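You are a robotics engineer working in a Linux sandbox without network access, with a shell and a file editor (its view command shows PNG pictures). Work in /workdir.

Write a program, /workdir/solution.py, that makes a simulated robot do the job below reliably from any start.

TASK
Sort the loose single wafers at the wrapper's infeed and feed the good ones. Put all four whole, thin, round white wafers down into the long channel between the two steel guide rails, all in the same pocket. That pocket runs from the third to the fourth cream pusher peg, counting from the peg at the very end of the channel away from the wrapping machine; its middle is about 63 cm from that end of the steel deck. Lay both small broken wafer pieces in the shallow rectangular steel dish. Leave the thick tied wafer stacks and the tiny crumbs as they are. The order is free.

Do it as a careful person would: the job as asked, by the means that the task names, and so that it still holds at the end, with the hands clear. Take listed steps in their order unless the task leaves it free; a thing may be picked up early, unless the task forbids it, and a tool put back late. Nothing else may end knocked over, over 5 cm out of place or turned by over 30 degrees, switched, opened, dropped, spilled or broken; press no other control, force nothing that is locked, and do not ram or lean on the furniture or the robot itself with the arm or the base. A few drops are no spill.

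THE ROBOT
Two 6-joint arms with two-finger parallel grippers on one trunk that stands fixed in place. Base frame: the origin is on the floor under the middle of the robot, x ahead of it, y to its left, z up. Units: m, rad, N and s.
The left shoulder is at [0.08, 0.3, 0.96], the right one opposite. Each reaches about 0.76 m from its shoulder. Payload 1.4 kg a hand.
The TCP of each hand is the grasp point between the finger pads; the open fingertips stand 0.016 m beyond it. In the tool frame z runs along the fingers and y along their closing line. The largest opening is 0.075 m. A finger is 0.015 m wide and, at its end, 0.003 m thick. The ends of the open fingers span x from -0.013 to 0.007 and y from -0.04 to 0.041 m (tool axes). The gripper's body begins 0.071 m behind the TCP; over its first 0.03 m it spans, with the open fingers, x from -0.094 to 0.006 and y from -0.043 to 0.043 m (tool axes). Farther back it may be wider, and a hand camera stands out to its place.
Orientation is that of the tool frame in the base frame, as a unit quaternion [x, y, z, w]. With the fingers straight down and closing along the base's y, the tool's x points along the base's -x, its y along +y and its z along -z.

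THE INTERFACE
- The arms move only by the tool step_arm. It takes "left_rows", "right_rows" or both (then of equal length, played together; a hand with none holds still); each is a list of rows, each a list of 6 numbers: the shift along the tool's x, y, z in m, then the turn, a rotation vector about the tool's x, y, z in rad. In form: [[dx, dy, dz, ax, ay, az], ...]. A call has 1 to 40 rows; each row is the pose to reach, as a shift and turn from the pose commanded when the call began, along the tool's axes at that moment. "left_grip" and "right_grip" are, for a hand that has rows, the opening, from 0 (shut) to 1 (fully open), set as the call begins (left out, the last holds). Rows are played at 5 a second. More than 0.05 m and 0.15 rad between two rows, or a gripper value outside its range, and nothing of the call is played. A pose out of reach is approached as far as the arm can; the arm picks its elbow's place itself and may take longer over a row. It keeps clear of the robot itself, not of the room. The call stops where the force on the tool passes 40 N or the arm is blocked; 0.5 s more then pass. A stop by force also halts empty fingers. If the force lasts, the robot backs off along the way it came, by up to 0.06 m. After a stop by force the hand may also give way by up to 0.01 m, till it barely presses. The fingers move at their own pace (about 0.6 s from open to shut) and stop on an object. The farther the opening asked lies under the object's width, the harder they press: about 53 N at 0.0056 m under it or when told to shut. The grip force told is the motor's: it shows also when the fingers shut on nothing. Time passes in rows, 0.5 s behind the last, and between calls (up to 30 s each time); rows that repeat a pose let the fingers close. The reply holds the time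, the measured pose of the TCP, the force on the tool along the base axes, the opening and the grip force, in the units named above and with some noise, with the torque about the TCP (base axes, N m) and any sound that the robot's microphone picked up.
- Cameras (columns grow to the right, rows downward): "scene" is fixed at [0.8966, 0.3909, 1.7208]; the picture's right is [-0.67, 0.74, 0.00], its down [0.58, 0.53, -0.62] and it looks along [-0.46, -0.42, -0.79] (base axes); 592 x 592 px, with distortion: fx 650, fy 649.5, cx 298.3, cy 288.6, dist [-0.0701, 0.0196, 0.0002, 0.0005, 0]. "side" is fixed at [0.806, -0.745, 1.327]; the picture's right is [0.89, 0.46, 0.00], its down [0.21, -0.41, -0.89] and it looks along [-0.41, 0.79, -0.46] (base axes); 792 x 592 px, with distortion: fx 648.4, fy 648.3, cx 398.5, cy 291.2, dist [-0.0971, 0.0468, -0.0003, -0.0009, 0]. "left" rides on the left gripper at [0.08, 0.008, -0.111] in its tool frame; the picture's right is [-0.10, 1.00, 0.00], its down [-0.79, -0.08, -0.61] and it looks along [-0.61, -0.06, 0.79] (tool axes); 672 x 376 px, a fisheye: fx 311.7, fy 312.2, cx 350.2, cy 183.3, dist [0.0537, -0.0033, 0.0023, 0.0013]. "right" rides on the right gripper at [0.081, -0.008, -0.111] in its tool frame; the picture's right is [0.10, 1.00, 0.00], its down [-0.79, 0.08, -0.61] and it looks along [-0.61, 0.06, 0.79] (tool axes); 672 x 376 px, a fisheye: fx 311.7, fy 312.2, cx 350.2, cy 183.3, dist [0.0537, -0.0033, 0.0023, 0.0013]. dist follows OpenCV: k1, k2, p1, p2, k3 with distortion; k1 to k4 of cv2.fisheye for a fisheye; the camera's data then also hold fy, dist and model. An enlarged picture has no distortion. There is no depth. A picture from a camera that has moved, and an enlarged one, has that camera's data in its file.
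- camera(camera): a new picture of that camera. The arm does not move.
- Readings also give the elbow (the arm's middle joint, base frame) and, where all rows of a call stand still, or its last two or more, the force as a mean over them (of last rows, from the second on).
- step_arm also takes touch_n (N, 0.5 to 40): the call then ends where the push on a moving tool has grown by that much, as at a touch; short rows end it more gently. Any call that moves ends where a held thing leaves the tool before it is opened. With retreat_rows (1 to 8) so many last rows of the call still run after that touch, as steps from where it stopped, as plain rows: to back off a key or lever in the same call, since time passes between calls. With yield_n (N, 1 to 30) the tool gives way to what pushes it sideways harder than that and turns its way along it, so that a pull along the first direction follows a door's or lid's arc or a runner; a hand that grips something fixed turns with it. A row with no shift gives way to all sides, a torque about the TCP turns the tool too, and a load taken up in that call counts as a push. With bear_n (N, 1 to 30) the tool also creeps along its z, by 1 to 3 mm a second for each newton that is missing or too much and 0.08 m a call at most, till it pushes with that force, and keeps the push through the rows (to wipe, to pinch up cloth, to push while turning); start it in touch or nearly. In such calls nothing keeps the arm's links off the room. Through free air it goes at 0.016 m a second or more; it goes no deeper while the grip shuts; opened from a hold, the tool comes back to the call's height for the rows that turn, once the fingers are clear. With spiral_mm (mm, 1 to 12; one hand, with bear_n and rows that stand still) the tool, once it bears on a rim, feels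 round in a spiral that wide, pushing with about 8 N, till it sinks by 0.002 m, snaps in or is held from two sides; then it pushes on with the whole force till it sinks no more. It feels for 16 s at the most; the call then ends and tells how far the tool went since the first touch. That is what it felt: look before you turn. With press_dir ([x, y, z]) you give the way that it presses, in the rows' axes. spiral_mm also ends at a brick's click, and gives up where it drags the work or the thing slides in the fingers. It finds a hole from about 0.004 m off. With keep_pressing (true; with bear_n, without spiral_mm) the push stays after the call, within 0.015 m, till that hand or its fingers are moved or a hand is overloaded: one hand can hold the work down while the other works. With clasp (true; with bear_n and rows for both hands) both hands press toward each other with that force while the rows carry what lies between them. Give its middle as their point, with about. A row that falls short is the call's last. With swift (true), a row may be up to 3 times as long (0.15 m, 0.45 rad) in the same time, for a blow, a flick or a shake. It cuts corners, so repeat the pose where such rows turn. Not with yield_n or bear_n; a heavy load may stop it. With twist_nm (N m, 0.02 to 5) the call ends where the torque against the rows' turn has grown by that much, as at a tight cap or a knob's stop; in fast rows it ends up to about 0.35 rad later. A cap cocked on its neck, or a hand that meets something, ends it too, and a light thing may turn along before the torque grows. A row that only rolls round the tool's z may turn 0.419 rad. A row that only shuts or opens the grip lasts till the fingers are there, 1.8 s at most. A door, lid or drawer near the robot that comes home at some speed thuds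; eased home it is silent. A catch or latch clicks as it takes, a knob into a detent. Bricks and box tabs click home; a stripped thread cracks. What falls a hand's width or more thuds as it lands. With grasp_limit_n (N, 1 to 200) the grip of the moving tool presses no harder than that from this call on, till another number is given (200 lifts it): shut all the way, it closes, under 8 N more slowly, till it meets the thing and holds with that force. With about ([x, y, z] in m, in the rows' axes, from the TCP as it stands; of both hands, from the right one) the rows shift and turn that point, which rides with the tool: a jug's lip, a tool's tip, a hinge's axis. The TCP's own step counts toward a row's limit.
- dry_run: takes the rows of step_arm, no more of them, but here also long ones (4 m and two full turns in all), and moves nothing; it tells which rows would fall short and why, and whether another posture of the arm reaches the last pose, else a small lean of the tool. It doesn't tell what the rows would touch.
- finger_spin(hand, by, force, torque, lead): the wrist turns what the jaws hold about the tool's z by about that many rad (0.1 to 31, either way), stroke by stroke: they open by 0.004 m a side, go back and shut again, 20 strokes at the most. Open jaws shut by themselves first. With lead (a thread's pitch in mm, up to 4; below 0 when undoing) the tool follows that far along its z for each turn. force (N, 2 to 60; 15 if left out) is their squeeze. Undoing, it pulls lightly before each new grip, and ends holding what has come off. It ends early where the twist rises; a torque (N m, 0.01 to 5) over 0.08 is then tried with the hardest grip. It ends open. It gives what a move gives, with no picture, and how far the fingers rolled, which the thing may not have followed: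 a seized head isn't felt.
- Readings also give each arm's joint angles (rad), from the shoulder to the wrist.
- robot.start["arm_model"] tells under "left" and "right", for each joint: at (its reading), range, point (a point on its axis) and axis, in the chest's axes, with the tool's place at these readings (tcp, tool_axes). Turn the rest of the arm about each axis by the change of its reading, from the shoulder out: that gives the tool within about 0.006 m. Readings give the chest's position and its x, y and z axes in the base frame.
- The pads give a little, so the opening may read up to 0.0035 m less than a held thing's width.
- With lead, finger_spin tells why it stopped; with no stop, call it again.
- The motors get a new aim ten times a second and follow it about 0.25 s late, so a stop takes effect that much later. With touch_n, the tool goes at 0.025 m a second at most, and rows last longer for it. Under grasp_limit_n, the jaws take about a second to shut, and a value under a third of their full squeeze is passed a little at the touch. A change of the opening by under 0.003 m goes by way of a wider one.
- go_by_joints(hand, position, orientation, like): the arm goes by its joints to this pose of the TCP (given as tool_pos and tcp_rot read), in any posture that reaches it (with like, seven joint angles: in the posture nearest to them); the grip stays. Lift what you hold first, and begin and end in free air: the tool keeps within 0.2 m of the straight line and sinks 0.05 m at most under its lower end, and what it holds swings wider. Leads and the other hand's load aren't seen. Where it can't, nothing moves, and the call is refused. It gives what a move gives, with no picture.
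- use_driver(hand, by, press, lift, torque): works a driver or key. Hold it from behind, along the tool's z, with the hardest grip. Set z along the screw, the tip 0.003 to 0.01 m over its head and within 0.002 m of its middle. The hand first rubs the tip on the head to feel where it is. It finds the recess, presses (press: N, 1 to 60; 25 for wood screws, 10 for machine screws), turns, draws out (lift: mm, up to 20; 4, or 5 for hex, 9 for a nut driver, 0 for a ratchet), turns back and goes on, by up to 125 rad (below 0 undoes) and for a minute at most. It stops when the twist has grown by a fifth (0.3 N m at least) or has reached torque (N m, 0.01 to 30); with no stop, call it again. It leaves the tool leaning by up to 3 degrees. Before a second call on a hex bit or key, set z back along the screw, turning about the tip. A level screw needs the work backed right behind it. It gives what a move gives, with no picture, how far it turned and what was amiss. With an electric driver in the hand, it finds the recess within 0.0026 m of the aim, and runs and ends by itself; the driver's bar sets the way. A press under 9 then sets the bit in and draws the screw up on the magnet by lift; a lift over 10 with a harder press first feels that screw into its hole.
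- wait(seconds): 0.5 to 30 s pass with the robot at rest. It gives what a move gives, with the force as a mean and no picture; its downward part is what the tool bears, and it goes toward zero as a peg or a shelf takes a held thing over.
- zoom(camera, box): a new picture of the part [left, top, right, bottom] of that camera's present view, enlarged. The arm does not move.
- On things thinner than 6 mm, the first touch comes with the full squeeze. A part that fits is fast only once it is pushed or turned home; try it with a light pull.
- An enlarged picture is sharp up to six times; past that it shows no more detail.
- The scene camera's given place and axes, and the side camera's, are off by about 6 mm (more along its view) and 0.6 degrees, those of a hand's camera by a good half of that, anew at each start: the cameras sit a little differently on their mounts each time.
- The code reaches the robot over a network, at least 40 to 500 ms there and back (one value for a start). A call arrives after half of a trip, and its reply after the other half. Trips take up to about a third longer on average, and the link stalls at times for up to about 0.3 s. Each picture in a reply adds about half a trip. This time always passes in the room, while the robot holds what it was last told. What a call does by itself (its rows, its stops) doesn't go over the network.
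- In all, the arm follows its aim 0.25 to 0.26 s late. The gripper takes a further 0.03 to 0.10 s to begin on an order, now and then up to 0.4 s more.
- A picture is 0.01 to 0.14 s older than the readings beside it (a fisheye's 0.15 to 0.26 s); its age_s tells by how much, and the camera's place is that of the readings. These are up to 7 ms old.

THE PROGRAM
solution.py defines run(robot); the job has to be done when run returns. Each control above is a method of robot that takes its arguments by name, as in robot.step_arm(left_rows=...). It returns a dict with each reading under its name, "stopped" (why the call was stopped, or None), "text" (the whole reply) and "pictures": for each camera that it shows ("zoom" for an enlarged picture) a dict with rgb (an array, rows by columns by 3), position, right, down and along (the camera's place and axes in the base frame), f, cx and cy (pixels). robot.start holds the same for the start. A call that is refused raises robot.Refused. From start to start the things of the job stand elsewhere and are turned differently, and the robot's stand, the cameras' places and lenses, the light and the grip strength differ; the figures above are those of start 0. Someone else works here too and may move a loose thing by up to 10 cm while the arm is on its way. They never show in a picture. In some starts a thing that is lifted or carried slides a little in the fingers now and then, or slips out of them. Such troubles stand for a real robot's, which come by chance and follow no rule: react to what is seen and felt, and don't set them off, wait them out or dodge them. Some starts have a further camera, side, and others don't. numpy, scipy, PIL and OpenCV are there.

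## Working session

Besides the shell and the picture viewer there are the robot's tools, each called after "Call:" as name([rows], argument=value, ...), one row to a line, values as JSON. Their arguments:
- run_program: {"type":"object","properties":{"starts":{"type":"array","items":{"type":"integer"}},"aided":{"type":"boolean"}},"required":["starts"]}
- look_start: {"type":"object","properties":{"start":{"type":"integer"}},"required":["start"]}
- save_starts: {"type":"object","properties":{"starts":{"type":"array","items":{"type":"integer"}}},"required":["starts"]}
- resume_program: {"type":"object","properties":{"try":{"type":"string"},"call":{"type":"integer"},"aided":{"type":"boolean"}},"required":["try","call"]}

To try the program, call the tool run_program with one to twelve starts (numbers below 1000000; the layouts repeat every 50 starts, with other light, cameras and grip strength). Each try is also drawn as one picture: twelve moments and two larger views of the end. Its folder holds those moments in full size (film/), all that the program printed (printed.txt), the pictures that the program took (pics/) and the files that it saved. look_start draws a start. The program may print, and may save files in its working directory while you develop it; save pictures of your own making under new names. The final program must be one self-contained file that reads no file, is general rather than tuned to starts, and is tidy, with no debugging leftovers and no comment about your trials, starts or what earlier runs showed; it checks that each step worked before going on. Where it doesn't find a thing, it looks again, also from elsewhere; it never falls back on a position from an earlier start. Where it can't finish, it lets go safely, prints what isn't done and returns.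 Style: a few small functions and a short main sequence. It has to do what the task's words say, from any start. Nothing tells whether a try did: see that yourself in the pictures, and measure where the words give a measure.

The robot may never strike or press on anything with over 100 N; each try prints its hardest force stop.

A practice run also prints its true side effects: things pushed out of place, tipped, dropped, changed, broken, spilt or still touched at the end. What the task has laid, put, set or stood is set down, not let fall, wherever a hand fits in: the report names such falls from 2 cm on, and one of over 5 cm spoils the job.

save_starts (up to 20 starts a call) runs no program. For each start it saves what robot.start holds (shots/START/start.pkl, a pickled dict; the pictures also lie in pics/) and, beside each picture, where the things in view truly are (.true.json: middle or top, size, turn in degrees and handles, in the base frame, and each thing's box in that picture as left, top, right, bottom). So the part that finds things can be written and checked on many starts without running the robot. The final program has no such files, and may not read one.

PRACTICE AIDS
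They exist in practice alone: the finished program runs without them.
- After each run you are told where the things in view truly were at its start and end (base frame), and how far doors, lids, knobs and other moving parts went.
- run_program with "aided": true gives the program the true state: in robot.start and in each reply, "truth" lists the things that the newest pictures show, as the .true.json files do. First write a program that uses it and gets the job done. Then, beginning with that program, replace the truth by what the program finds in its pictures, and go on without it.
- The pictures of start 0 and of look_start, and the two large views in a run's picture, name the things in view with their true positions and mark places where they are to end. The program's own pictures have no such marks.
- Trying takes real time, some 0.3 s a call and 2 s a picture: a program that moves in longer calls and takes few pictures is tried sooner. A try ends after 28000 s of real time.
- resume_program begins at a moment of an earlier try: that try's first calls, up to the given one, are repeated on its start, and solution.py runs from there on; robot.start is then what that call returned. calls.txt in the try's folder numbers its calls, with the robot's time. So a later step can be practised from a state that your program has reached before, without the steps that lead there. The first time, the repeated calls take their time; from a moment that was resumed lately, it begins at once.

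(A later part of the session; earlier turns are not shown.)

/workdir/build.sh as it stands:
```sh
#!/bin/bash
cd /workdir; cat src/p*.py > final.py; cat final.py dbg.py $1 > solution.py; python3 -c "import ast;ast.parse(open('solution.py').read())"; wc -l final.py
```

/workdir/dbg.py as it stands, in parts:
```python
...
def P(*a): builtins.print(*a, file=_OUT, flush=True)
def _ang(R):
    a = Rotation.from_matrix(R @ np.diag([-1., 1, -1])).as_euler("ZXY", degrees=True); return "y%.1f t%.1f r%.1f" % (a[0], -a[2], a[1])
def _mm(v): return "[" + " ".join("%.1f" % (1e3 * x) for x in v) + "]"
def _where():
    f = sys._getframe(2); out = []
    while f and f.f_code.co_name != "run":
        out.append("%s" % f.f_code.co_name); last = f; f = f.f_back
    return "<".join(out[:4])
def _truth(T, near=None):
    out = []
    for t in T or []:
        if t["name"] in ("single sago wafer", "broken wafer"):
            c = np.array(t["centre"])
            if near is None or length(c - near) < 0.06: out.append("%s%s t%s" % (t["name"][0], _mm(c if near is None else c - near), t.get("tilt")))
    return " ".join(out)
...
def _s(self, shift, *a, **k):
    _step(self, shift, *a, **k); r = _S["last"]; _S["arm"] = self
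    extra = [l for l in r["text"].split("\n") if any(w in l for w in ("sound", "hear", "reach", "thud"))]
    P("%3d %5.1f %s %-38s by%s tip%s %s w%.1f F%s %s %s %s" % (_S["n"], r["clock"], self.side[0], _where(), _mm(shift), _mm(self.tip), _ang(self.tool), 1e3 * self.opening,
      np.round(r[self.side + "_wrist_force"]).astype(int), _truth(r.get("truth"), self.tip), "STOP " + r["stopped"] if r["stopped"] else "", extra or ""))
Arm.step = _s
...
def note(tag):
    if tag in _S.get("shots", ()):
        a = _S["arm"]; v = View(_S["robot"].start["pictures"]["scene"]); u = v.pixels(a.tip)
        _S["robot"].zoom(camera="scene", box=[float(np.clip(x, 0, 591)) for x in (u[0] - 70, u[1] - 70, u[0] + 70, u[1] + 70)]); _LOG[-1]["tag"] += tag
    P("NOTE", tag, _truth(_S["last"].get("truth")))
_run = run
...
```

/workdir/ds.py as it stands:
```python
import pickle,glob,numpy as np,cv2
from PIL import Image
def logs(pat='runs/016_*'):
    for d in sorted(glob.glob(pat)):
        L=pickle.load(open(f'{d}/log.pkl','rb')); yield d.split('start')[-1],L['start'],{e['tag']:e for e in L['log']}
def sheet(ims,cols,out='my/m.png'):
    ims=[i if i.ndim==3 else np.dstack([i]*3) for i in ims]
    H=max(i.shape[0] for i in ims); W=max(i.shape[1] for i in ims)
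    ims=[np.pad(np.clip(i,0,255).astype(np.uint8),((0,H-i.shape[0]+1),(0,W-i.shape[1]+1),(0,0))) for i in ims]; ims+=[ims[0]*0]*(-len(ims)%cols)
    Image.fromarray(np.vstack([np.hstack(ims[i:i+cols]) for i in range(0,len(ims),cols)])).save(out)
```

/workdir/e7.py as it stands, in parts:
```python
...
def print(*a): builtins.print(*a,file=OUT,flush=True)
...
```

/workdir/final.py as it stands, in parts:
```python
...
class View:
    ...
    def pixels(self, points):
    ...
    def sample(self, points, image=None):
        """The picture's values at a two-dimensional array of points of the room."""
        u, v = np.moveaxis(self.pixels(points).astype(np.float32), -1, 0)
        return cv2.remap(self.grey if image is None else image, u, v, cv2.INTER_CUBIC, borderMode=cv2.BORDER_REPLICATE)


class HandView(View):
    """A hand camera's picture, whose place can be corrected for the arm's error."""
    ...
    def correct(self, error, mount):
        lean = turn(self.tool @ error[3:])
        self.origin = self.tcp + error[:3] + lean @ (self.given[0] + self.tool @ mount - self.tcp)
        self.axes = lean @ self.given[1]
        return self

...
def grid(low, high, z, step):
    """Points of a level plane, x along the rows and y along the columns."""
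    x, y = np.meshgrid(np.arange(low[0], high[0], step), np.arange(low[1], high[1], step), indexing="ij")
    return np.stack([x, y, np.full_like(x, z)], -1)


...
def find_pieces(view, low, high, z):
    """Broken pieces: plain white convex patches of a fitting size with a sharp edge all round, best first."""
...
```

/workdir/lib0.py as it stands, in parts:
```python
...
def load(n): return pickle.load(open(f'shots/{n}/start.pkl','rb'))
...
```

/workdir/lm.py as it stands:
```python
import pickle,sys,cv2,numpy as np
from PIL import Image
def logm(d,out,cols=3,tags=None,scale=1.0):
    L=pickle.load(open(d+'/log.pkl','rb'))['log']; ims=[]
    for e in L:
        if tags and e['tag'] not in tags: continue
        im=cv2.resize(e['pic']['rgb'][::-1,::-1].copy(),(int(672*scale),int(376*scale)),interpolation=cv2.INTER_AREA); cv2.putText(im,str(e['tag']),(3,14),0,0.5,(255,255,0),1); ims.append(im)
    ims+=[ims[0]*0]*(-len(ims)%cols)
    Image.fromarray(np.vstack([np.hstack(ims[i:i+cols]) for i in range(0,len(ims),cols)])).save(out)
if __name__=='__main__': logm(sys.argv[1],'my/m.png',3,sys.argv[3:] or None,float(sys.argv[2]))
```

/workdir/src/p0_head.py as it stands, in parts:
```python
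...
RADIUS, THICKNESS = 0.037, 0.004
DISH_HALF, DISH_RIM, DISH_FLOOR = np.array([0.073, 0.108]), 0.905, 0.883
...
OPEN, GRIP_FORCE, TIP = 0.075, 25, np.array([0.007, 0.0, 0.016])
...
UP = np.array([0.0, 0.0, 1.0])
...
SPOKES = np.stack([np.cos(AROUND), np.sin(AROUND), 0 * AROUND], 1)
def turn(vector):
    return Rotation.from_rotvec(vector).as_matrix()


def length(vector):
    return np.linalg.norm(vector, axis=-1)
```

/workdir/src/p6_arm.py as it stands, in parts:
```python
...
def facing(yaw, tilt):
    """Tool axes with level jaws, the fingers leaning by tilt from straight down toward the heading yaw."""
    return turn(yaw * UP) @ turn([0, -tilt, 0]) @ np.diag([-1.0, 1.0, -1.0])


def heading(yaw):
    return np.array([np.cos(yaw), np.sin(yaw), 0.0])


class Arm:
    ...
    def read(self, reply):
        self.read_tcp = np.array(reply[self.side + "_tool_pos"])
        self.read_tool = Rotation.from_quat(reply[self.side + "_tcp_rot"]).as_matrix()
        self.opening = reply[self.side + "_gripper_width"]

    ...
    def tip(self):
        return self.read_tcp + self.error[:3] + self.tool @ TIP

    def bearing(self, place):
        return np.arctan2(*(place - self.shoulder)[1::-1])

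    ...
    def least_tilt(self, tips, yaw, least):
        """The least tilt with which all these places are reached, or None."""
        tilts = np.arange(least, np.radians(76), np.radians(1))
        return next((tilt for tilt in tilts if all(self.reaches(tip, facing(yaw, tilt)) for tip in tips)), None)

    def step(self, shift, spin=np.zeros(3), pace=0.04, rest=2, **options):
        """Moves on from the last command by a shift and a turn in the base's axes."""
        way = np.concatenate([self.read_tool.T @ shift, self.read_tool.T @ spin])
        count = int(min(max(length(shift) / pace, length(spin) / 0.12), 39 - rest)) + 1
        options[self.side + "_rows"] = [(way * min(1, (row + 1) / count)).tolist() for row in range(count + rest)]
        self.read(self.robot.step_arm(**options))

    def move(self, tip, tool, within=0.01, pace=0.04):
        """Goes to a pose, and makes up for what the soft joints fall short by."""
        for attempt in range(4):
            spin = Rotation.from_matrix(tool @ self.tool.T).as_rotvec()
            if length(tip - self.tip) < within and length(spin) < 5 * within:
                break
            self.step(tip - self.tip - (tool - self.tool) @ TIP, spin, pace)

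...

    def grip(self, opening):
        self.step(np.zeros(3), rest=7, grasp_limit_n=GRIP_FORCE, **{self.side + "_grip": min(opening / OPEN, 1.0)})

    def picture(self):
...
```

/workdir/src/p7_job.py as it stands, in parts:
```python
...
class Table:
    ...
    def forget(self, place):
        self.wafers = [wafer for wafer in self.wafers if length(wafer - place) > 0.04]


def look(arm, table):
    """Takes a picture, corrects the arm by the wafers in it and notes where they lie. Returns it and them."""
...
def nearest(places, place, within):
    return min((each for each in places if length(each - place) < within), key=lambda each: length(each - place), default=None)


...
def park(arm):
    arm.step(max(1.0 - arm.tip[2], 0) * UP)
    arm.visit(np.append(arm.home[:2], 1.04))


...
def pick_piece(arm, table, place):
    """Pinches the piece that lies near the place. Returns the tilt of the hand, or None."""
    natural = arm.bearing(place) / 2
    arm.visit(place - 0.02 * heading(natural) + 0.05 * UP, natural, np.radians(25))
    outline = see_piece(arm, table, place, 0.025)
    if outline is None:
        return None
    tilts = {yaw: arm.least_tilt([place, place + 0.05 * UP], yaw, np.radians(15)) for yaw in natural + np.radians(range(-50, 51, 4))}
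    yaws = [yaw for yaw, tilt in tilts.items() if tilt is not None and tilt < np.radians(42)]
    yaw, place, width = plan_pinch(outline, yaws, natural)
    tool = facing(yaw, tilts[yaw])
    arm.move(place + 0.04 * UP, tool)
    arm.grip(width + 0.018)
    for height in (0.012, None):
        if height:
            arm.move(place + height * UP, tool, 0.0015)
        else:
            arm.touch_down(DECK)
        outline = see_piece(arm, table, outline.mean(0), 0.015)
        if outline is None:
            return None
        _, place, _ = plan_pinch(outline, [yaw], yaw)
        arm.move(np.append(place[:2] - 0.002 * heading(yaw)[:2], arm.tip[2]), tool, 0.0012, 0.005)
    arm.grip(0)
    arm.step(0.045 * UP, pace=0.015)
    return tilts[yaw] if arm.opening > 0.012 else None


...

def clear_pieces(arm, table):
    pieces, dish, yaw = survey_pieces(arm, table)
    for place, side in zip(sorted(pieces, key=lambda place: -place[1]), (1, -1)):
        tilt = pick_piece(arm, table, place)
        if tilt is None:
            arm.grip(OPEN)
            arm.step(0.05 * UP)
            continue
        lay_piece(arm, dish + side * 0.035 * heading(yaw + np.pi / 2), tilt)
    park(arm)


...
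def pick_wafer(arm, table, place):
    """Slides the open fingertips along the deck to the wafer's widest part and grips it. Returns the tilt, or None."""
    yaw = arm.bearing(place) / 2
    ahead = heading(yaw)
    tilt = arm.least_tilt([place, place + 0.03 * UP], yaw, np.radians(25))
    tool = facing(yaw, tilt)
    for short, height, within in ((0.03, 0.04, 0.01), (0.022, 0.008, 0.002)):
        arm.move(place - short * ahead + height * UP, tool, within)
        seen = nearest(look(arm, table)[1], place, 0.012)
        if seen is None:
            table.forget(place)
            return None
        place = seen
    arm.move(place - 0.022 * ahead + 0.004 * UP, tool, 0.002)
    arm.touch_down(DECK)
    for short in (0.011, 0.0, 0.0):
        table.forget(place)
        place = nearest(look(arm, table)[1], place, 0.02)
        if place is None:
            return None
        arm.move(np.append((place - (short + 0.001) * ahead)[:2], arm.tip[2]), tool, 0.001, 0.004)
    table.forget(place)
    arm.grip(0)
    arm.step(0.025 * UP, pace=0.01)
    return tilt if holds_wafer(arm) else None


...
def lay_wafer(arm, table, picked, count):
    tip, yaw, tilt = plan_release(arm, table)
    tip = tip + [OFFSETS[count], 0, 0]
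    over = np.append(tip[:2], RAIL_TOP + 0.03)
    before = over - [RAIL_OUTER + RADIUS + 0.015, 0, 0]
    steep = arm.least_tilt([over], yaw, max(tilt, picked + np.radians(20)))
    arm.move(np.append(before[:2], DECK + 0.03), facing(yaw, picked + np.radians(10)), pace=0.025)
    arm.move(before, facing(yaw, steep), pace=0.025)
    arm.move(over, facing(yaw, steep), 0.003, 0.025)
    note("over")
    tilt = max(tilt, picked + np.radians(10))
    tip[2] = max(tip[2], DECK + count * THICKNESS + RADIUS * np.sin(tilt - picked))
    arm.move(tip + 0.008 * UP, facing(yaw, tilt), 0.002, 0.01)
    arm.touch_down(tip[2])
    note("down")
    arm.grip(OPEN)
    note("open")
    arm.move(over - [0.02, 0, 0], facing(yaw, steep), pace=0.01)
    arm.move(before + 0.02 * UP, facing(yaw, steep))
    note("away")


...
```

```bash
cd /workdir; cut -c1-230 runs/017_start2/out.txt | head -75
```

```text
TRUTH b[453.0 -6.0 882.0] t0 b[452.0 57.0 882.0] t0 s[465.0 -78.0 882.0] t0 s[455.0 -180.0 882.0] t0 s[455.0 -270.0 882.0] t0 s[468.0 -371.0 882.0] t0 [('wafer dish', [0.437, 0.212, 0.883], -93.0), ('tail feed pocket', [0.65, -0.1
  1   1.9 r                                        by[0.0 0.0 130.0] tip[304.5 -296.0 994.9] y0.7 t11.5 r0.4 w74.7 F[-1 -1 -2]   
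  2   3.8 l                                        by[0.0 0.0 130.0] tip[299.5 305.0 1002.7] y0.3 t9.9 r0.3 w74.9 F[ 0 -1 -1]   
  3   5.8 r move<visit<find_pocket<find_pocket     by[12.9 96.1 75.4] tip[319.5 -200.4 1074.1] y0.2 t20.5 r0.3 w74.7 F[-4 -1 -3]   
  4 LOOK r find_pocket<find_pocket err[0.0 -0.0 2.3] [ 0.6  3.1 -0.2] mount[6.3 -0.6 -1.2] seen [469.5 -366.6] [456.2 -265.4] [464.9 -71.5] [455.5 -174.9] (3.8s)
  5   8.8 r move<visit<find_pocket<find_pocket     by[97.6 -99.5 43.6] tip[414.1 -304.7 1120.8] y-0.7 t30.0 r-0.6 w74.7 F[-3  0 -3]   
POCKET [657.1 -132.9 880.0] wafers [463.6 -369.5] [452.6 -268.7] [465.5 -76.9] [454.0 -179.0] err [0.0 -0.0 -0.5] [1.2 3.  1.1]
  7  10.9 r park                                   by[0.0 0.0 0.0] tip[414.2 -304.7 1118.2] y-2.1 t30.1 r-0.4 w74.7 F[-3  0 -3]   
  8  12.8 r move<visit<park                        by[-111.1 6.8 -78.1] tip[302.6 -296.0 1038.1] y-0.0 t19.4 r-0.1 w74.7 F[2 0 2]   
  9  15.0 l move<visit<survey_pieces<clear_pieces  by[24.5 -184.9 57.7] tip[324.4 119.0 1062.0] y-0.3 t20.7 r-0.3 w74.9 F[-3  3 -4]   
 10 LOOK l survey_pieces<clear_pieces err[-0.2 -5.1 6.7] [ 2.7 -1.9 -0.8] mount[2.7 2.4 0.9] seen [463.6 -369.4] [452.6 -268.5] [454.0 -178.9] [465.6 -77.1] (2.5s)
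 11  18.1 l move<visit<survey_pieces<clear_pieces  by[3.1 166.0 -8.7] tip[327.5 277.3 1062.0] y0.2 t19.9 r0.5 w74.9 F[ 3 -1  3]   
 12 LOOK l survey_pieces<clear_pieces err[1.9 -2.0 5.8] [ 1.1 -3.2 -0.8] mount[3.0 2.1 0.3] seen [464.4 -77.6] [453.2 -268.6] [454.0 -178.9] (3.2s)
 13  22.4 l move<visit<pick_piece<clear_pieces     by[103.2 -217.3 -127.0] tip[431.9 67.1 937.3] y-16.0 t24.8 r-0.1 w74.9 F[-4  3  0] b[20.1 -10.1 -55.3] t0  
 14 LOOK l see_piece<pick_piece<clear_pieces err[-0.2 -5.0 6.6] [ 1.5 -2.5 -0.5] mount[3.9 2.1 0.3] seen [465.7 -77.5] [452.5 -267.7] [454.3 -178.8] (2.5s)
 15  25.5 l move<pick_piece<clear_pieces           by[35.3 -1.2 -14.3] tip[462.7 57.8 924.9] y21.7 t15.4 r-0.7 w74.9 F[-5  3 -2] b[-10.7 -0.8 -42.9] t0  
 16  28.9 l grip<pick_piece<clear_pieces           by[0.0 0.0 0.0] tip[463.9 57.2 923.6] y21.7 t15.5 r-0.8 w51.0 F[ 0 -1  0] b[-11.9 -0.2 -41.6] t0  
 17  30.3 l move<pick_piece<clear_pieces           by[-1.4 4.7 -27.6] tip[460.8 63.1 892.3] y22.3 t14.6 r0.5 w51.0 F[-8  3 -2] b[-8.8 -6.1 -10.3] t0  
 18  31.7 l move<pick_piece<clear_pieces           by[1.3 -1.0 3.7] tip[461.7 62.4 893.0] y22.3 t14.9 r0.3 w51.0 F[ 3 -4  0] b[-9.7 -5.4 -11.0] t0  
 19  33.0 l move<pick_piece<clear_pieces           by[0.5 -0.3 3.0] tip[462.9 61.4 897.0] y22.3 t15.1 r0.1 w51.0 F[-2  1 -1] b[-10.9 -4.4 -15.0] t0  
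 20 LOOK l see_piece<pick_piece<clear_pieces err[-0.7 -5.0 5.5] [ 2.5 -1.8 -0.7] mount[3.9 2.1 0.3] seen [465.6 -76.9] (2.1s)
 21  36.2 l grip<clear_pieces                      by[0.0 0.0 0.0] tip[463.4 60.3 896.4] y22.2 t14.4 r-1.4 w74.9 F[-3  0 -1] b[-11.4 -3.3 -14.4] t0  
 22  37.7 l clear_pieces                           by[0.0 0.0 50.0] tip[463.8 60.5 947.7] y22.1 t14.6 r-1.6 w74.9 F[ 5 -4  3]   
 23  40.3 l move<visit<pick_piece<clear_pieces     by[-29.7 -62.8 -13.5] tip[438.5 0.1 930.4] y-18.2 t24.5 r0.2 w74.9 F[ 4 -3  1] b[14.5 -6.1 -48.4] t0  
 24 LOOK l see_piece<pick_piece<clear_pieces err[-0.8 -6.1 5.3] [ 1.8 -2.3 -0.7] mount[3.9 2.1 0.3] seen [452.3 -268.1] [454.1 -178.9] [465.7 -77.3] (2.0s)
 25  42.4 l move<pick_piece<clear_pieces           by[26.5 -3.8 -6.3] tip[460.0 -8.0 933.4] y-6.1 t22.0 r-0.7 w74.9 F[ 3 -3  2] b[-7.0 2.0 -51.4] t0  
 26  43.8 l move<pick_piece<clear_pieces           by[4.2 3.0 -9.4] tip[462.9 -4.0 923.4] y-4.9 t20.7 r-0.0 w74.9 F[-1  0  2] b[-9.9 -2.0 -41.4] t0  
 27  46.9 l grip<pick_piece<clear_pieces           by[0.0 0.0 0.0] tip[463.4 -3.4 919.9] y-4.7 t20.5 r0.3 w50.9 F[-2  1  0] b[-10.4 -2.6 -37.9] t0  
 28  48.3 l move<pick_piece<clear_pieces           by[0.3 -1.3 -23.9] tip[462.7 -2.6 889.6] y-4.7 t20.2 r0.6 w50.9 F[-4  4 -4] b[-9.7 -3.4 -7.6] t0  
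 29  49.6 l move<pick_piece<clear_pieces           by[1.0 -2.0 6.4] tip[466.2 -6.1 897.8] y-4.9 t21.2 r-0.2 w50.9 F[ 2 -2  0] b[-13.2 0.1 -15.8] t0  
 30  51.0 l move<pick_piece<clear_pieces           by[-2.3 1.3 -1.8] tip[465.2 -5.0 895.2] y-4.7 t20.9 r-0.0 w50.9 F[ 7 -6  1] b[-12.2 -1.0 -13.2] t0  
 31  52.3 l move<pick_piece<clear_pieces           by[-1.3 0.2 0.8] tip[463.5 -4.2 895.3] y-4.9 t20.8 r-0.0 w50.9 F[ 6 -6  1] b[-10.5 -1.8 -13.3] t0  
 32 LOOK l see_piece<pick_piece<clear_pieces err[-2.5 -6.2 4.3] [ 2.2 -2.  -0.6] mount[3.9 2.1 0.3] seen [454.2 -179.2] [465.6 -77.4] [452.6 -268.0] (2.4s)
 33  55.4 l grip<clear_pieces                      by[0.0 0.0 0.0] tip[461.4 -4.5 894.5] y-5.2 t20.6 r-0.1 w74.9 F[ 6 -5  1] b[-8.4 -1.5 -12.5] t0  
 34  57.0 l clear_pieces                           by[0.0 0.0 50.0] tip[458.9 -2.3 938.8] y-5.2 t19.8 r0.4 w74.9 F[ 3 -3  0] b[-5.9 -3.7 -56.8] t0  
 35  57.9 l park<clear_pieces                      by[0.0 0.0 61.2] tip[465.4 -7.1 961.8] y-5.2 t23.4 r-1.9 w74.9 F[-2  2  1]   ['left hand out of reach, approached as far as the arm can: row 1 (row 1: joint 4 at its end (1 is at 
 36  61.1 l move<visit<park<clear_pieces           by[-169.3 308.3 78.2] tip[292.9 303.4 1038.8] y0.3 t17.7 r1.7 w74.9 F[-1  0 -3]   
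 37  63.5 r move<pick_wafer<feed_wafers            by[120.0 112.5 -114.1] tip[421.6 -183.2 924.0] y9.0 t25.2 r0.3 w74.7 F[-2 -1  0] s[33.4 3.2 -42.0] t0  
 38 LOOK r pick_wafer<feed_wafers err[-2.2 -3.2 -2.7] [0.5 3.3 1.3] mount[6.9 -0.3 -1.8] seen [463.6 -370.5] [452.6 -269.0] [454.2 -178.4] [465.9 -75.0] (2.5s)
 39  65.8 r move<pick_wafer<feed_wafers            by[13.1 4.9 -29.7] tip[436.3 -180.7 897.4] y8.9 t26.0 r0.1 w74.7 F[ 0 -1  1] s[18.7 0.7 -15.4] t0  
 40  67.2 r move<pick_wafer<feed_wafers            by[-3.6 -0.9 -5.4] tip[433.9 -180.8 892.8] y8.2 t25.3 r0.0 w74.7 F[1 0 1] s[21.1 0.8 -10.8] t0  
 41 LOOK r pick_wafer<feed_wafers err[-4.0 -2.4 0.2] [-0.2  3.8  1.4] mount[6.9 -0.3 -1.8] seen [453.4 -268.7] [463.0 -370.1] [468.9 -64.8] (2.9s)
 42  70.1 r grip<feed_wafers                       by[0.0 0.0 0.0] tip[431.7 -179.8 895.6] y8.6 t24.8 r0.7 w74.7 F[0 0 1] s[23.3 -0.2 -13.6] t0  
 43  71.7 r feed_wafers                            by[0.0 0.0 40.0] tip[429.9 -181.1 924.8] y8.6 t23.3 r0.4 w74.7 F[ 0 -1 -2] s[25.1 1.1 -42.8] t0  
 44  73.4 r move<pick_wafer<feed_wafers            by[-7.8 -88.7 -0.9] tip[423.7 -269.1 928.0] y1.9 t25.2 r0.0 w74.7 F[4 1 0] s[31.3 -0.9 -46.0] t0  
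 45 LOOK r pick_wafer<feed_wafers err[-3.9 1.6 -2.8] [0.4 3.5 1.2] mount[6.9 -0.3 -1.8] seen [463.8 -370.0] [465.6 -75.2] [454.1 -177.5] [452.6 -268.3] (3.1s)
 46  75.4 r move<pick_wafer<feed_wafers            by[6.8 -4.1 -32.9] tip[433.9 -267.4 900.8] y2.3 t26.2 r-0.4 w74.7 F[0 1 2] s[21.1 -2.6 -18.8] t0  
 47  76.7 r move<pick_wafer<feed_wafers            by[-2.9 -1.9 -8.8] tip[430.9 -269.6 890.8] y2.3 t24.7 r0.2 w74.7 F[1 1 1] s[24.1 -0.4 -8.8] t0  
 48 LOOK r pick_wafer<feed_wafers err[-4.1 1.8 -2.9] [0.3 3.3 1.2] mount[6.9 -0.3 -1.8] seen [463.8 -369.8] [465.6 -75.6] [452.5 -268.0] (2.1s)
 49  78.6 r move<pick_wafer<feed_wafers            by[-0.2 0.6 -2.7] tip[428.9 -269.3 885.1] y2.4 t24.8 r0.3 w74.7 F[-2  0  0] s[26.1 -0.7 -3.1] t0  
 50  80.0 r move<pick_wafer<feed_wafers            by[1.6 0.5 2.9] tip[428.8 -268.6 885.4] y2.4 t24.8 r0.1 w74.7 F[-2  0 -1] s[26.2 -1.4 -3.4] t0  
 51  81.3 r move<pick_wafer<feed_wafers            by[1.7 -0.2 2.6] tip[430.6 -268.9 889.1] y2.4 t25.0 r0.1 w74.7 F[-3  0 -2] s[24.4 -1.1 -7.1] t0  
 52  82.5 r touch_down<pick_wafer<feed_wafers      by[-0.0 -0.0 -3.0] tip[431.2 -269.1 889.1] y2.2 t25.1 r-0.2 w74.7 F[1 0 2] s[23.8 -0.9 -7.1] t0  
 53  83.6 r touch_down<pick_wafer<feed_wafers      by[-0.0 -0.0 -3.0] tip[432.6 -268.8 888.4] y2.3 t25.4 r-0.1 w74.7 F[0 0 2] s[22.4 -1.2 -6.4] t0  
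 54  84.8 r touch_down<pick_wafer<feed_wafers      by[-0.0 -0.0 -3.0] tip[432.9 -269.0 885.2] y2.2 t25.4 r-0.2 w74.7 F[0 0 2] s[22.1 -1.0 -3.2] t0  
 55  85.9 r touch_down<pick_wafer<feed_wafers      by[-0.0 -0.0 -3.0] tip[433.1 -269.0 882.8] y2.2 t25.5 r-0.2 w74.7 F[-1  0  2] s[21.9 -1.0 -0.8] t0  
 56  87.1 r touch_down<pick_wafer<feed_wafers      by[-0.0 -0.0 -3.0] tip[433.9 -269.1 881.8] y2.2 t25.6 r-0.2 w74.6 F[0 1 4] s[21.1 -0.9 0.2] t0  
 57 LOOK r pick_wafer<feed_wafers err[-4.2 1.6 -3.0] [0.4 3.3 1.4] mount[6.9 -0.3 -1.8] seen [463.8 -369.1] [465.5 -75.5] (2.0s)
 58  90.0 r grip<feed_wafers                       by[0.0 0.0 0.0] tip[433.8 -269.3 881.7] y2.1 t25.6 r-0.1 w74.7 F[ 2 -1  4] s[21.2 -0.7 0.3] t0  
 59  91.5 r feed_wafers                            by[0.0 0.0 40.0] tip[429.9 -269.3 907.6] y2.2 t24.2 r-0.1 w74.7 F[ 0  0 -2] s[25.1 -0.7 -25.6] t0  
 60  93.3 r move<pick_wafer<feed_wafers            by[-5.7 87.2 16.4] tip[424.5 -181.0 930.3] y8.8 t26.1 r0.1 w74.7 F[-3 -2 -1] s[30.5 1.0 -48.3] t0  
 61 LOOK r pick_wafer<feed_wafers err[-1.9 -0.8 -3.4] [0.7 3.4 1.1] mount[6.9 -0.3 -1.8] seen [463.5 -369.4] [465.6 -75.2] [452.3 -267.6] [453.9 -177.3] (1.9s)
 62  95.2 r move<pick_wafer<feed_wafers            by[5.6 3.0 -38.0] tip[434.4 -181.5 895.8] y8.5 t25.3 r-0.2 w74.7 F[0 0 2] s[20.6 1.5 -13.8] t0  
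 63  96.5 r move<pick_wafer<feed_wafers            by[-2.2 0.9 -3.8] tip[432.8 -180.9 892.2] y8.7 t25.0 r0.1 w74.7 F[0 0 1] s[22.2 0.9 -10.2] t0  
 64 LOOK r pick_wafer<feed_wafers err[-2.4 -1.2 -3.4] [0.6 3.5 1. ] mount[6.9 -0.3 -1.8] seen [452.4 -267.9] [463.5 -369.5] [465.7 -74.8] (2.0s)
 65  99.4 r grip<feed_wafers                       by[0.0 0.0 0.0] tip[432.1 -181.3 892.0] y8.8 t24.8 r0.1 w74.7 F[0 1 1] s[22.9 1.3 -10.0] t0  
 66 101.0 r feed_wafers                            by[0.0 0.0 40.0] tip[429.7 -181.7 918.8] y8.8 t23.5 r-0.1 w74.7 F[ 0  0 -2] s[25.3 1.7 -36.8] t0  
 67 102.8 r move<pick_wafer<feed_wafers            by[-7.8 -87.2 5.2] tip[423.0 -268.3 931.2] y1.9 t25.4 r0.1 w74.7 F[3 1 1] s[32.0 -1.7 -49.2] t0  
 68 LOOK r pick_wafer<feed_wafers err[-3.9 2.1 -3.0] [0.5 3.5 1.2] mount[6.9 -0.3 -1.8] seen [463.8 -369.7] [453.9 -177.3] [465.5 -75.3] [452.6 -267.8] (1.9s)
 69 104.8 r move<pick_wafer<feed_wafers            by[9.2 -3.8 -39.6] tip[432.1 -267.7 899.2] y2.3 t26.1 r-0.1 w74.7 F[0 0 2] s[22.9 -2.3 -17.2] t0  
 70 106.2 r move<pick_wafer<feed_wafers            by[-1.2 -1.1 -7.2] tip[430.0 -268.6 890.9] y2.7 t24.9 r-0.1 w74.7 F[-1  0  2] s[25.0 -1.4 -8.9] t0  
 71 LOOK r pick_wafer<feed_wafers err[-4.2 2.7 -3.1] [0.4 3.3 1.3] mount[6.9 -0.3 -1.8] seen [463.6 -369.4] [465.6 -75.5] [452.4 -267.5] (1.9s)
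 72 108.1 r move<pick_wafer<feed_wafers            by[0.6 -0.4 -2.7] tip[430.6 -269.2 887.3] y2.6 t24.8 r0.1 w74.7 F[-2  0  2] s[24.4 -0.8 -5.3] t0  
 73 109.2 r touch_down<pick_wafer<feed_wafers      by[-0.0 -0.0 -3.0] tip[430.8 -269.3 885.5] y2.4 t24.9 r0.0 w74.7 F[0 1 2] s[24.2 -0.7 -3.5] t0  
 74 110.4 r touch_down<pick_wafer<feed_wafers      by[-0.0 -0.0 -3.0] tip[430.8 -269.0 883.1] y2.4 t24.9 r0.0 w74.7 F[0 0 3] s[24.2 -1.0 -1.1] t0  
```

```bash
cd /workdir; python3 lm.py runs/017_start2 0.75 14 20 32 38 41 57
```

```text
(no output)
```

View /workdir/my/m.png

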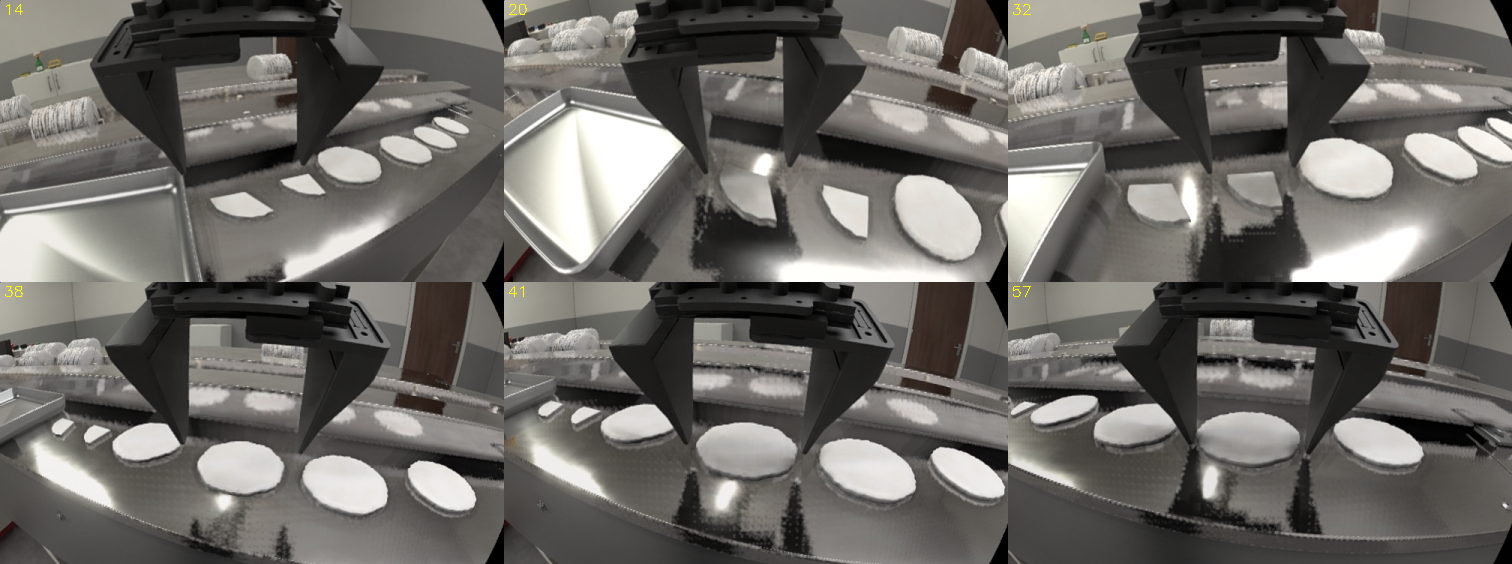

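```bash
cd /workdir; cat > tfo.py <<'EOF'
from ds import *
exec(''.join(open(f).read() for f in sorted(glob.glob('src/p[0-5]*.py'))))
def follow(view, outline, within):
    """A known outline, shifted to where it best lies on bright-to-dark edges, and the share of it that does."""
    outline = outline[::len(outline) // 48]
    inward = np.cross(UP, np.roll(outline, 1, 0) - np.roll(outline, -1, 0))
    inward *= np.sign(np.sum(inward * (outline.mean(0) - outline))) / length(inward)[:, None]
    shifts = grid((-within, -within), (within, within), 0, 0.0005).reshape(-1, 1, 3)
    inner, outer = (view.sample(outline + shifts + side * inward * 0.001) for side in (1, -1))
    score = np.tanh((inner - outer) / 25).mean(1)
    return shifts[score.argmax(), 0], score.max()
ims=[]
for d in ('runs/017_start2','runs/017_start3'):
  L=pickle.load(open(d+'/log.pkl','rb')); last=None
  for e in L['log']:
    if 'p' not in e: continue
    v=HandView(e['pic'],e['p'],e['R']).correct(e['error'],e['mount']); tip=e['p']+e['error'][:3]+e['R']@turn(e['error'][3:])@TIP
    if 'see_piece' in e['where']:
        if tip[2]>.91:
            F=find_pieces(v,tip[:2]-.06,tip[:2]+.08,.884); last=min(F,key=lambda f:length(f[0]-tip))[1]; continue
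        o=last
    elif 'pick_wafer' in e['where'] and tip[2]<.895:
        c=min([np.array(t['centre']) for t in e['truth'] if t['name']=='single sago wafer'],key=lambda c:length(c-tip)); o=c+[0,0,.002]+RADIUS*SPOKES
        if tip[2]>.885 and len(ims)%3: continue
    else: continue
    s,sc=follow(v,o,.012); print(e['tag'],tip.round(4),(s*1e3).round(1),round(sc,2))
    im=e['pic']['rgb']; uv=v.pixels(o+s); c=uv.mean(0).astype(int); im=cv2.resize(im[c[1]-55:c[1]+55,c[0]-85:c[0]+85],None,fx=2,fy=2,interpolation=cv2.INTER_CUBIC)
    for u in uv[::max(1,len(uv)//48)]: cv2.circle(im,tuple(int(round(x)) for x in (u-c+[85.25,55.25])*2),1,(255,0,0),-1)
    ims.append(im[::-1,::-1])
sheet(ims[:12],4)
EOF
python3 tfo.py
```

```text
20 [0.4629 0.0614 0.897 ] [-7.5 -3.   0. ] 0.66
32 [ 0.4635 -0.0042  0.8953] [3.5 0.  0. ] 0.95
57 [ 0.4339 -0.2691  0.8818] [-2.  3.  0.] 0.97
64 [ 0.4328 -0.1809  0.8922] [-1.  3.  0.] 0.97
77 [ 0.4317 -0.2693  0.8811] [-3.   2.5  0. ] 0.95
99 [ 0.4296 -0.2676  0.8816] [-2.5  2.5  0. ] 0.97
107 [ 0.4316 -0.1808  0.8902] [0.  3.5 0. ] 0.95
122 [ 0.4349 -0.2684  0.8813] [-3.  3.  0.] 0.95
141 [ 0.4301 -0.267   0.8817] [-2.   3.5  0. ] 0.97
19 [0.4531 0.1394 0.897 ] [ 5.5 -1.   0. ] 0.82
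28 [0.4337 0.0649 0.8953] [ 1.5 -2.   0. ] 0.78
```

View /workdir/my/m.png

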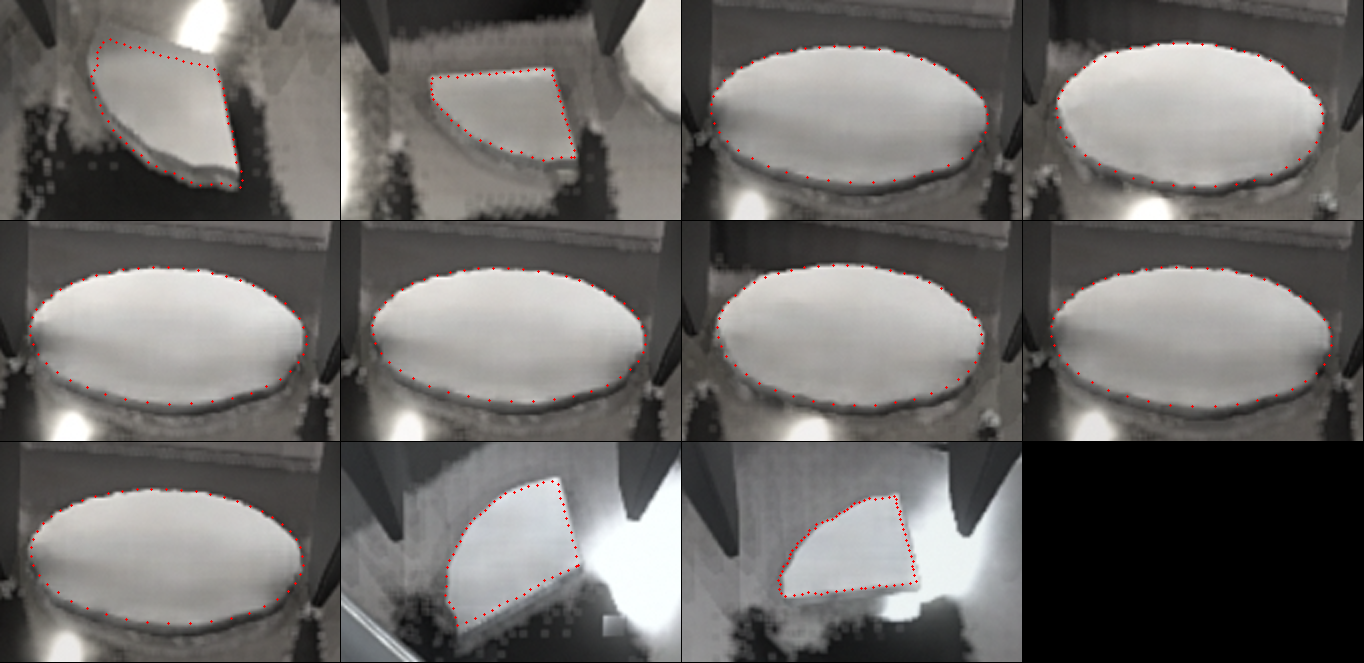

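```bash
cd /workdir; cat >> src/p4_things.py <<'EOF'
def follow(view, outline, z):
    """A known outline at the height z, shifted to where it best lies on bright-to-dark edges, or None."""
    outline = outline * [1, 1, 0] + z * UP
    points = outline[::len(outline) // 48]
    inward = np.cross(UP, np.roll(points, 1, 0) - np.roll(points, -1, 0))
    inward *= np.sign(np.sum(inward * (points.mean(0) - points))) / length(inward)[:, None]
    shifts = grid((-0.014, -0.014), (0.014, 0.014), 0, 0.0005).reshape(-1, 1, 3)
    inner, outer = (view.sample(points + shifts + side * 0.001 * inward) for side in (1, -1))
    score = np.tanh((inner - outer) / 25).mean(1)
    return outline + shifts[score.argmax()] if score.max() > 0.45 else None


EOF
python3 - <<'EOF'
s=open('src/p6_arm.py').read()
a=s.index('    def move(self'); b=s.index('    def grip(')
s=s[:a]+'''    def steer(self, tip, tool, pace=0.04, rest=2):
        self.step(tip - self.tip - (tool - self.tool) @ TIP, Rotation.from_matrix(tool @ self.tool.T).as_rotvec(), pace, rest)

    def move(self, tip, tool, within=0.01, pace=0.04):
        """Goes to a pose, and makes up for what the soft joints fall short by."""
        for _ in range(4):
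            if length(tip - self.tip) < within and length(tool - self.tool).max() < 8 * within:
                break
            self.steer(tip, tool, pace)

    def visit(self, tip, yaw=0.0, least=np.radians(20)):
        tilt = self.least_tilt([tip], yaw, least)
        if tilt is not None:
            self.move(tip, facing(yaw, tilt))

    def slide(self, place, tool):
        """Goes to a place at the present height, keeping a light touch."""
        for _ in range(3):
            if length((place - self.tip)[:2]) > 0.001:
                self.steer(np.append(place[:2], self.tip[2]), tool, 0.004)

    def touch_down(self, place, tool):
        """Sinks toward a place in small steps until the hand rests lightly on something."""
        lags = []
        while self.tip[2] > place[2] - 0.006 and len(lags) < 20:
            aim = np.append(place[:2], self.tip[2] - 0.003)
            self.steer(aim, tool, rest=1)
            lags.append(self.tip[2] - aim[2])
            if sum(lags[-4:]) > 0.009 or len(lags) > 2 and self.tip[2] < place[2] + 0.005 and sum(lags[-2:]) > 0.0035:
                break

'''+s[b:]
open('src/p6_arm.py','w').write(s)
s=open('src/p7_job.py').read()
a=s.index('    for height in (0.012, None):'); b=s.index('def clear_pieces')
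s=s[:a]+'''    arm.move(place + 0.01 * UP, tool, 0.004)
    arm.touch_down(place - THICKNESS * UP, tool)
    seen = follow(arm.picture(), outline, arm.tip[2] + THICKNESS)
    if seen is None:
        return None
    arm.slide(place + (seen - outline)[0] - 0.003 * heading(yaw), tool)
    note("pinch")
    arm.grip(0)
    arm.step(0.05 * UP, pace=0.015)
    note("lift")
    return tilts[yaw] if arm.opening > 0.012 else None


def lay_piece(arm, spot, tilt):
    tool = facing(arm.bearing(spot) / 2, tilt)
    arm.move(np.append(spot[:2], DISH_RIM + 0.02), tool, pace=0.025)
    arm.move(np.append(spot[:2], DISH_FLOOR + 0.012), tool, 0.004, 0.01)
    arm.touch_down(np.append(spot[:2], DISH_FLOOR), tool)
    arm.grip(arm.opening + 0.014)
    note("dish")
    arm.step(0.06 * UP, pace=0.015)
    arm.grip(OPEN)


'''+s[b:]
a=s.index('    for short, height, within in'); b=s.index('    arm.grip(0)\n    arm.step(0.025')
s=s[:a]+'''    arm.move(place - 0.03 * ahead + 0.04 * UP, tool)
    seen = nearest(look(arm, table)[1], place, 0.012)
    table.forget(place)
    if seen is None:
        return None
    arm.move(seen - 0.024 * ahead + 0.008 * UP, tool, 0.004)
    arm.touch_down(seen - 0.024 * ahead - THICKNESS * UP, tool)
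    rim = seen + RADIUS * SPOKES
    for short in (0.012, 0.001, 0.001):
        rim = follow(arm.picture(), rim, arm.tip[2] + THICKNESS)
        if rim is None:
            return None
        arm.slide(rim.mean(0) - short * ahead, tool)
'''+s[b:]
s=s.replace("    arm.touch_down(tip[2])\n","    arm.touch_down(tip, facing(yaw, tilt))\n").replace("arm.move(tip + 0.008 * UP, facing(yaw, tilt), 0.002, 0.01)","arm.move(tip + 0.012 * UP, facing(yaw, tilt), 0.003, 0.01)")
s=s.replace("    arm.step(max(1.0 - arm.tip[2], 0) * UP)\n","    arm.step(max(0.95 - arm.tip[2], 0) * UP)\n")
open('src/p7_job.py','w').write(s)
s=open('dbg.py').read()
s=s.replace('''P("%3d %5.1f %s %-38s by%s tip%s %s w%.1f F%s %s %s %s" % (_S["n"], r["clock"], self.side[0], _where(), _mm(shift),''','''P("%d %s %s by%s %s %s w%.1f F%s %s %s %s" % (_S["n"], self.side[0], _where(), "[%d %d %d]" % tuple(np.round(1e3 * shift)),''')
s=s.replace('''    return "<".join(out[:4])''','''    return "<".join([o for o in out if o not in ("steer", "feed_wafers", "clear_pieces", "picture", "call")][:2])''')
s=s.replace('''"y%.1f t%.1f r%.1f"''','''"y%.0f t%.0f r%.1f"''').replace('''np.round(r[self.side + "_wrist_force"]).astype(int)''','''str(np.round(r[self.side + "_wrist_force"]).astype(int).tolist()).replace(",", "")''')
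s=s.replace('''extra = [l for l''','''extra = [l[:70] for l''').replace('''    P("NOTE", tag, _truth(_S["last"].get("truth")))''','''    P("NOTE", tag, _truth(_S["last"].get("truth"), _S["arm"].tip), "tip", _mm(_S["arm"].tip), "w%.1f" % (1e3 * _S["arm"].opening))''')
open('dbg.py','w').write(s)
EOF
./build.sh
```

```text
662 final.py
```

Call:
run_program(starts=[2,1], aided=true)

```text
start 2: the program ran to its end; ended at 345 s after 225 calls; force stops 2, the hardest at 40 N; side effects: none; picture: runs/018_start2/film.png
truly, at the start (base frame, m): broken wafer middle [0.453, -0.006, 0.882], turned 90.0 degrees; wafer dish top [0.437, 0.212, 0.883], turned -93.0 degrees; broken wafer middle [0.452, 0.057, 0.882], turned 90.0 degrees; single sago wafer middle [0.465, -0.078, 0.882], turned 99.0 degrees; tail feed pocket top [0.65, -0.123, 0.88], turned 90.0 degrees; single sago wafer middle [0.455, -0.18, 0.882], turned 90.0 degrees; single sago wafer middle [0.455, -0.27, 0.882], turned 90.0 degrees; single sago wafer middle [0.468, -0.371, 0.882], turned -25.0 degrees; steel wafer dish middle [0.437, 0.212, 0.892], turned -93.0 degrees; medium tied wafer stack middle [0.45, 0.55, 0.917], turned 90.0 degrees; chain pusher middle [0.65, -0.23, 0.882], slid to -0.0 (shut -0.104, open 0.004); chain carrier middle [0.646, -0.327, 0.794], slid to 0.0 (shut -0.363, open 1.749); fanned tied wafer stack middle [0.65, 0.254, 0.916], turned 90.0 degrees; chain carrier middle [0.646, -0.23, 0.794], slid to 0.0 (shut -0.46, open 1.653); chain pusher middle [0.65, 0.2, 0.882], slid to -0.0 (shut -0.104, open 0.004); chain pusher middle [0.65, 0.415, 0.882], slid to -0.0 (shut -0.104, open 0.004)
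truly, at the end (base frame, m): broken wafer middle [0.462, -0.001, 0.882], turned 83.0 degrees; wafer dish top [0.436, 0.213, 0.883], turned -94.0 degrees; broken wafer middle [0.512, 0.086, 0.882], turned 91.0 degrees; single sago wafer middle [0.642, -0.18, 0.9], turned 73.0 degrees; tail feed pocket top [0.65, -0.123, 0.88], turned 90.0 degrees; single sago wafer middle [0.656, -0.174, 0.882], turned 83.0 degrees; single sago wafer middle [0.657, -0.185, 0.902], turned -82.0 degrees; single sago wafer middle [0.468, -0.371, 0.882], turned -25.0 degrees; steel wafer dish middle [0.436, 0.213, 0.892], turned -94.0 degrees; medium tied wafer stack middle [0.45, 0.55, 0.917], turned 90.0 degrees; fanned tied wafer stack middle [0.65, 0.254, 0.916], turned 90.0 degrees; chain pusher middle [0.65, -0.231, 0.882], slid to -0.0 (shut -0.104, open 0.004); chain pusher middle [0.65, 0.2, 0.882], slid to -0.0 (shut -0.104, open 0.004); chain pusher middle [0.65, 0.415, 0.882], slid to -0.0 (shut -0.104, open 0.004); long tied wafer stack middle [0.65, 0.467, 0.916], turned 90.0 degrees; chain pusher middle [0.65, -0.445, 0.882], slid to -0.0 (shut -0.104, open 0.004)
truly, parts that move: chain pusher slides from -104 (shut) to 4 (open) mm: -0 at the start, -0 to -0 on the way, -0 at the end; chain carrier slides from -363 (shut) to 1749 (open) mm: 0 at the start, 0 to 0 on the way, 0 at the end; chain carrier slides from -460 (shut) to 1653 (open) mm: 0 at the start, 0 to 0 on the way, -0 at the end; chain carrier slides from -890 (shut) to 1223 (open) mm: 0 at the start, 0 to 0 on the way, 0 at the end; chain carrier slides from -793 (shut) to 1320 (open) mm: 0 at the start, 0 to 0 on the way, 0 at the end; chain carrier slides from -675 (shut) to 1438 (open) mm: 0 at the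 start, 0 to 0 on the way, 0 at the end; chain carrier slides from -578 (shut) to 1534 (open) mm: 0 at the start, 0 to 0 on the way, 0 at the end; chain carrier slides from -244 (shut) to 1868 (open) mm: 0 at the start, 0 to 0 on the way, 0 at the end

start 1: the program ran to its end; ended at 327 s after 231 calls; force stops 0; side effects: none; picture: runs/018_start1/film.png
truly, at the start (base frame, m): broken wafer middle [0.453, 0.044, 0.882], turned 90.0 degrees; wafer dish top [0.44, 0.307, 0.883], turned 80.0 degrees; broken wafer middle [0.473, 0.106, 0.882], turned 29.0 degrees; single sago wafer middle [0.474, -0.028, 0.882], turned 168.0 degrees; tail feed pocket top [0.65, -0.073, 0.88], turned 90.0 degrees; single sago wafer middle [0.455, -0.13, 0.882], turned 90.0 degrees; single sago wafer middle [0.455, -0.22, 0.882], turned 90.0 degrees; single sago wafer middle [0.45, -0.323, 0.882], turned -134.0 degrees; steel wafer dish middle [0.44, 0.307, 0.892], turned 80.0 degrees; medium tied wafer stack middle [0.45, 0.6, 0.917], turned 90.0 degrees; fanned tied wafer stack middle [0.65, 0.304, 0.916], turned 90.0 degrees; chain pusher middle [0.65, 0.25, 0.882], slid to -0.0 (shut -0.104, open 0.004); chain carrier middle [0.646, -0.277, 0.794], slid to 0.0 (shut -0.363, open 1.749); chain pusher middle [0.65, -0.395, 0.882], slid to -0.0 (shut -0.104, open 0.004); chain carrier middle [0.646, 0.25, 0.794], slid to 0.0 (shut -0.89, open 1.223); chain pusher middle [0.65, -0.277, 0.782], slid to -0.0 (shut -0.004, open 0.104)
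truly, at the end (base frame, m): broken wafer middle [0.488, 0.05, 0.882], turned 57.0 degrees; wafer dish top [0.44, 0.305, 0.883], turned 80.0 degrees; broken wafer middle [0.45, 0.346, 0.886], turned 34.0 degrees; single sago wafer middle [0.658, -0.129, 0.902], turned 111.0 degrees; tail feed pocket top [0.65, -0.073, 0.88], turned 90.0 degrees; single sago wafer middle [0.656, -0.12, 0.882], turned 85.0 degrees; single sago wafer middle [0.641, -0.131, 0.902], turned 70.0 degrees; single sago wafer middle [0.65, -0.134, 0.902], turned 180.0 degrees; steel wafer dish middle [0.44, 0.305, 0.892], turned 80.0 degrees; medium tied wafer stack middle [0.45, 0.6, 0.917], turned 90.0 degrees; fanned tied wafer stack middle [0.65, 0.304, 0.916], turned 90.0 degrees; chain pusher middle [0.65, 0.25, 0.882], slid to -0.0 (shut -0.104, open 0.004); chain pusher middle [0.65, -0.395, 0.882], slid to -0.0 (shut -0.104, open 0.004); chain pusher middle [0.65, -0.181, 0.882], slid to -0.0 (shut -0.104, open 0.004); chain pusher middle [0.65, 0.465, 0.882], slid to -0.0 (shut -0.104, open 0.004); chain carrier middle [0.646, -0.277, 0.794], slid to 0.0 (shut -0.363, open 1.749)
truly, parts that move: chain pusher slides from -104 (shut) to 4 (open) mm: -0 at the start, -0 to -0 on the way, -0 at the end; chain carrier slides from -363 (shut) to 1749 (open) mm: 0 at the start, 0 to 0 on the way, 0 at the end; chain carrier slides from -890 (shut) to 1223 (open) mm: 0 at the start, 0 to 0 on the way, 0 at the end; chain pusher slides from -4 (shut) to 104 (open) mm: -0 at the start, -0 to -0 on the way, -0 at the end; chain carrier slides from -1008 (shut) to 1104 (open) mm: 0 at the start, 0 to 0 on the way, 0 at the end; chain carrier slides from -793 (shut) to 1320 (open) mm: 0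 at the start, 0 to 0 on the way, 0 at the end; chain carrier slides from -675 (shut) to 1438 (open) mm: 0 at the start, 0 to 0 on the way, 0 at the end; chain carrier slides from -578 (shut) to 1534 (open) mm: 0 at the start, 0 to 0 on the way, 0 at the end
```

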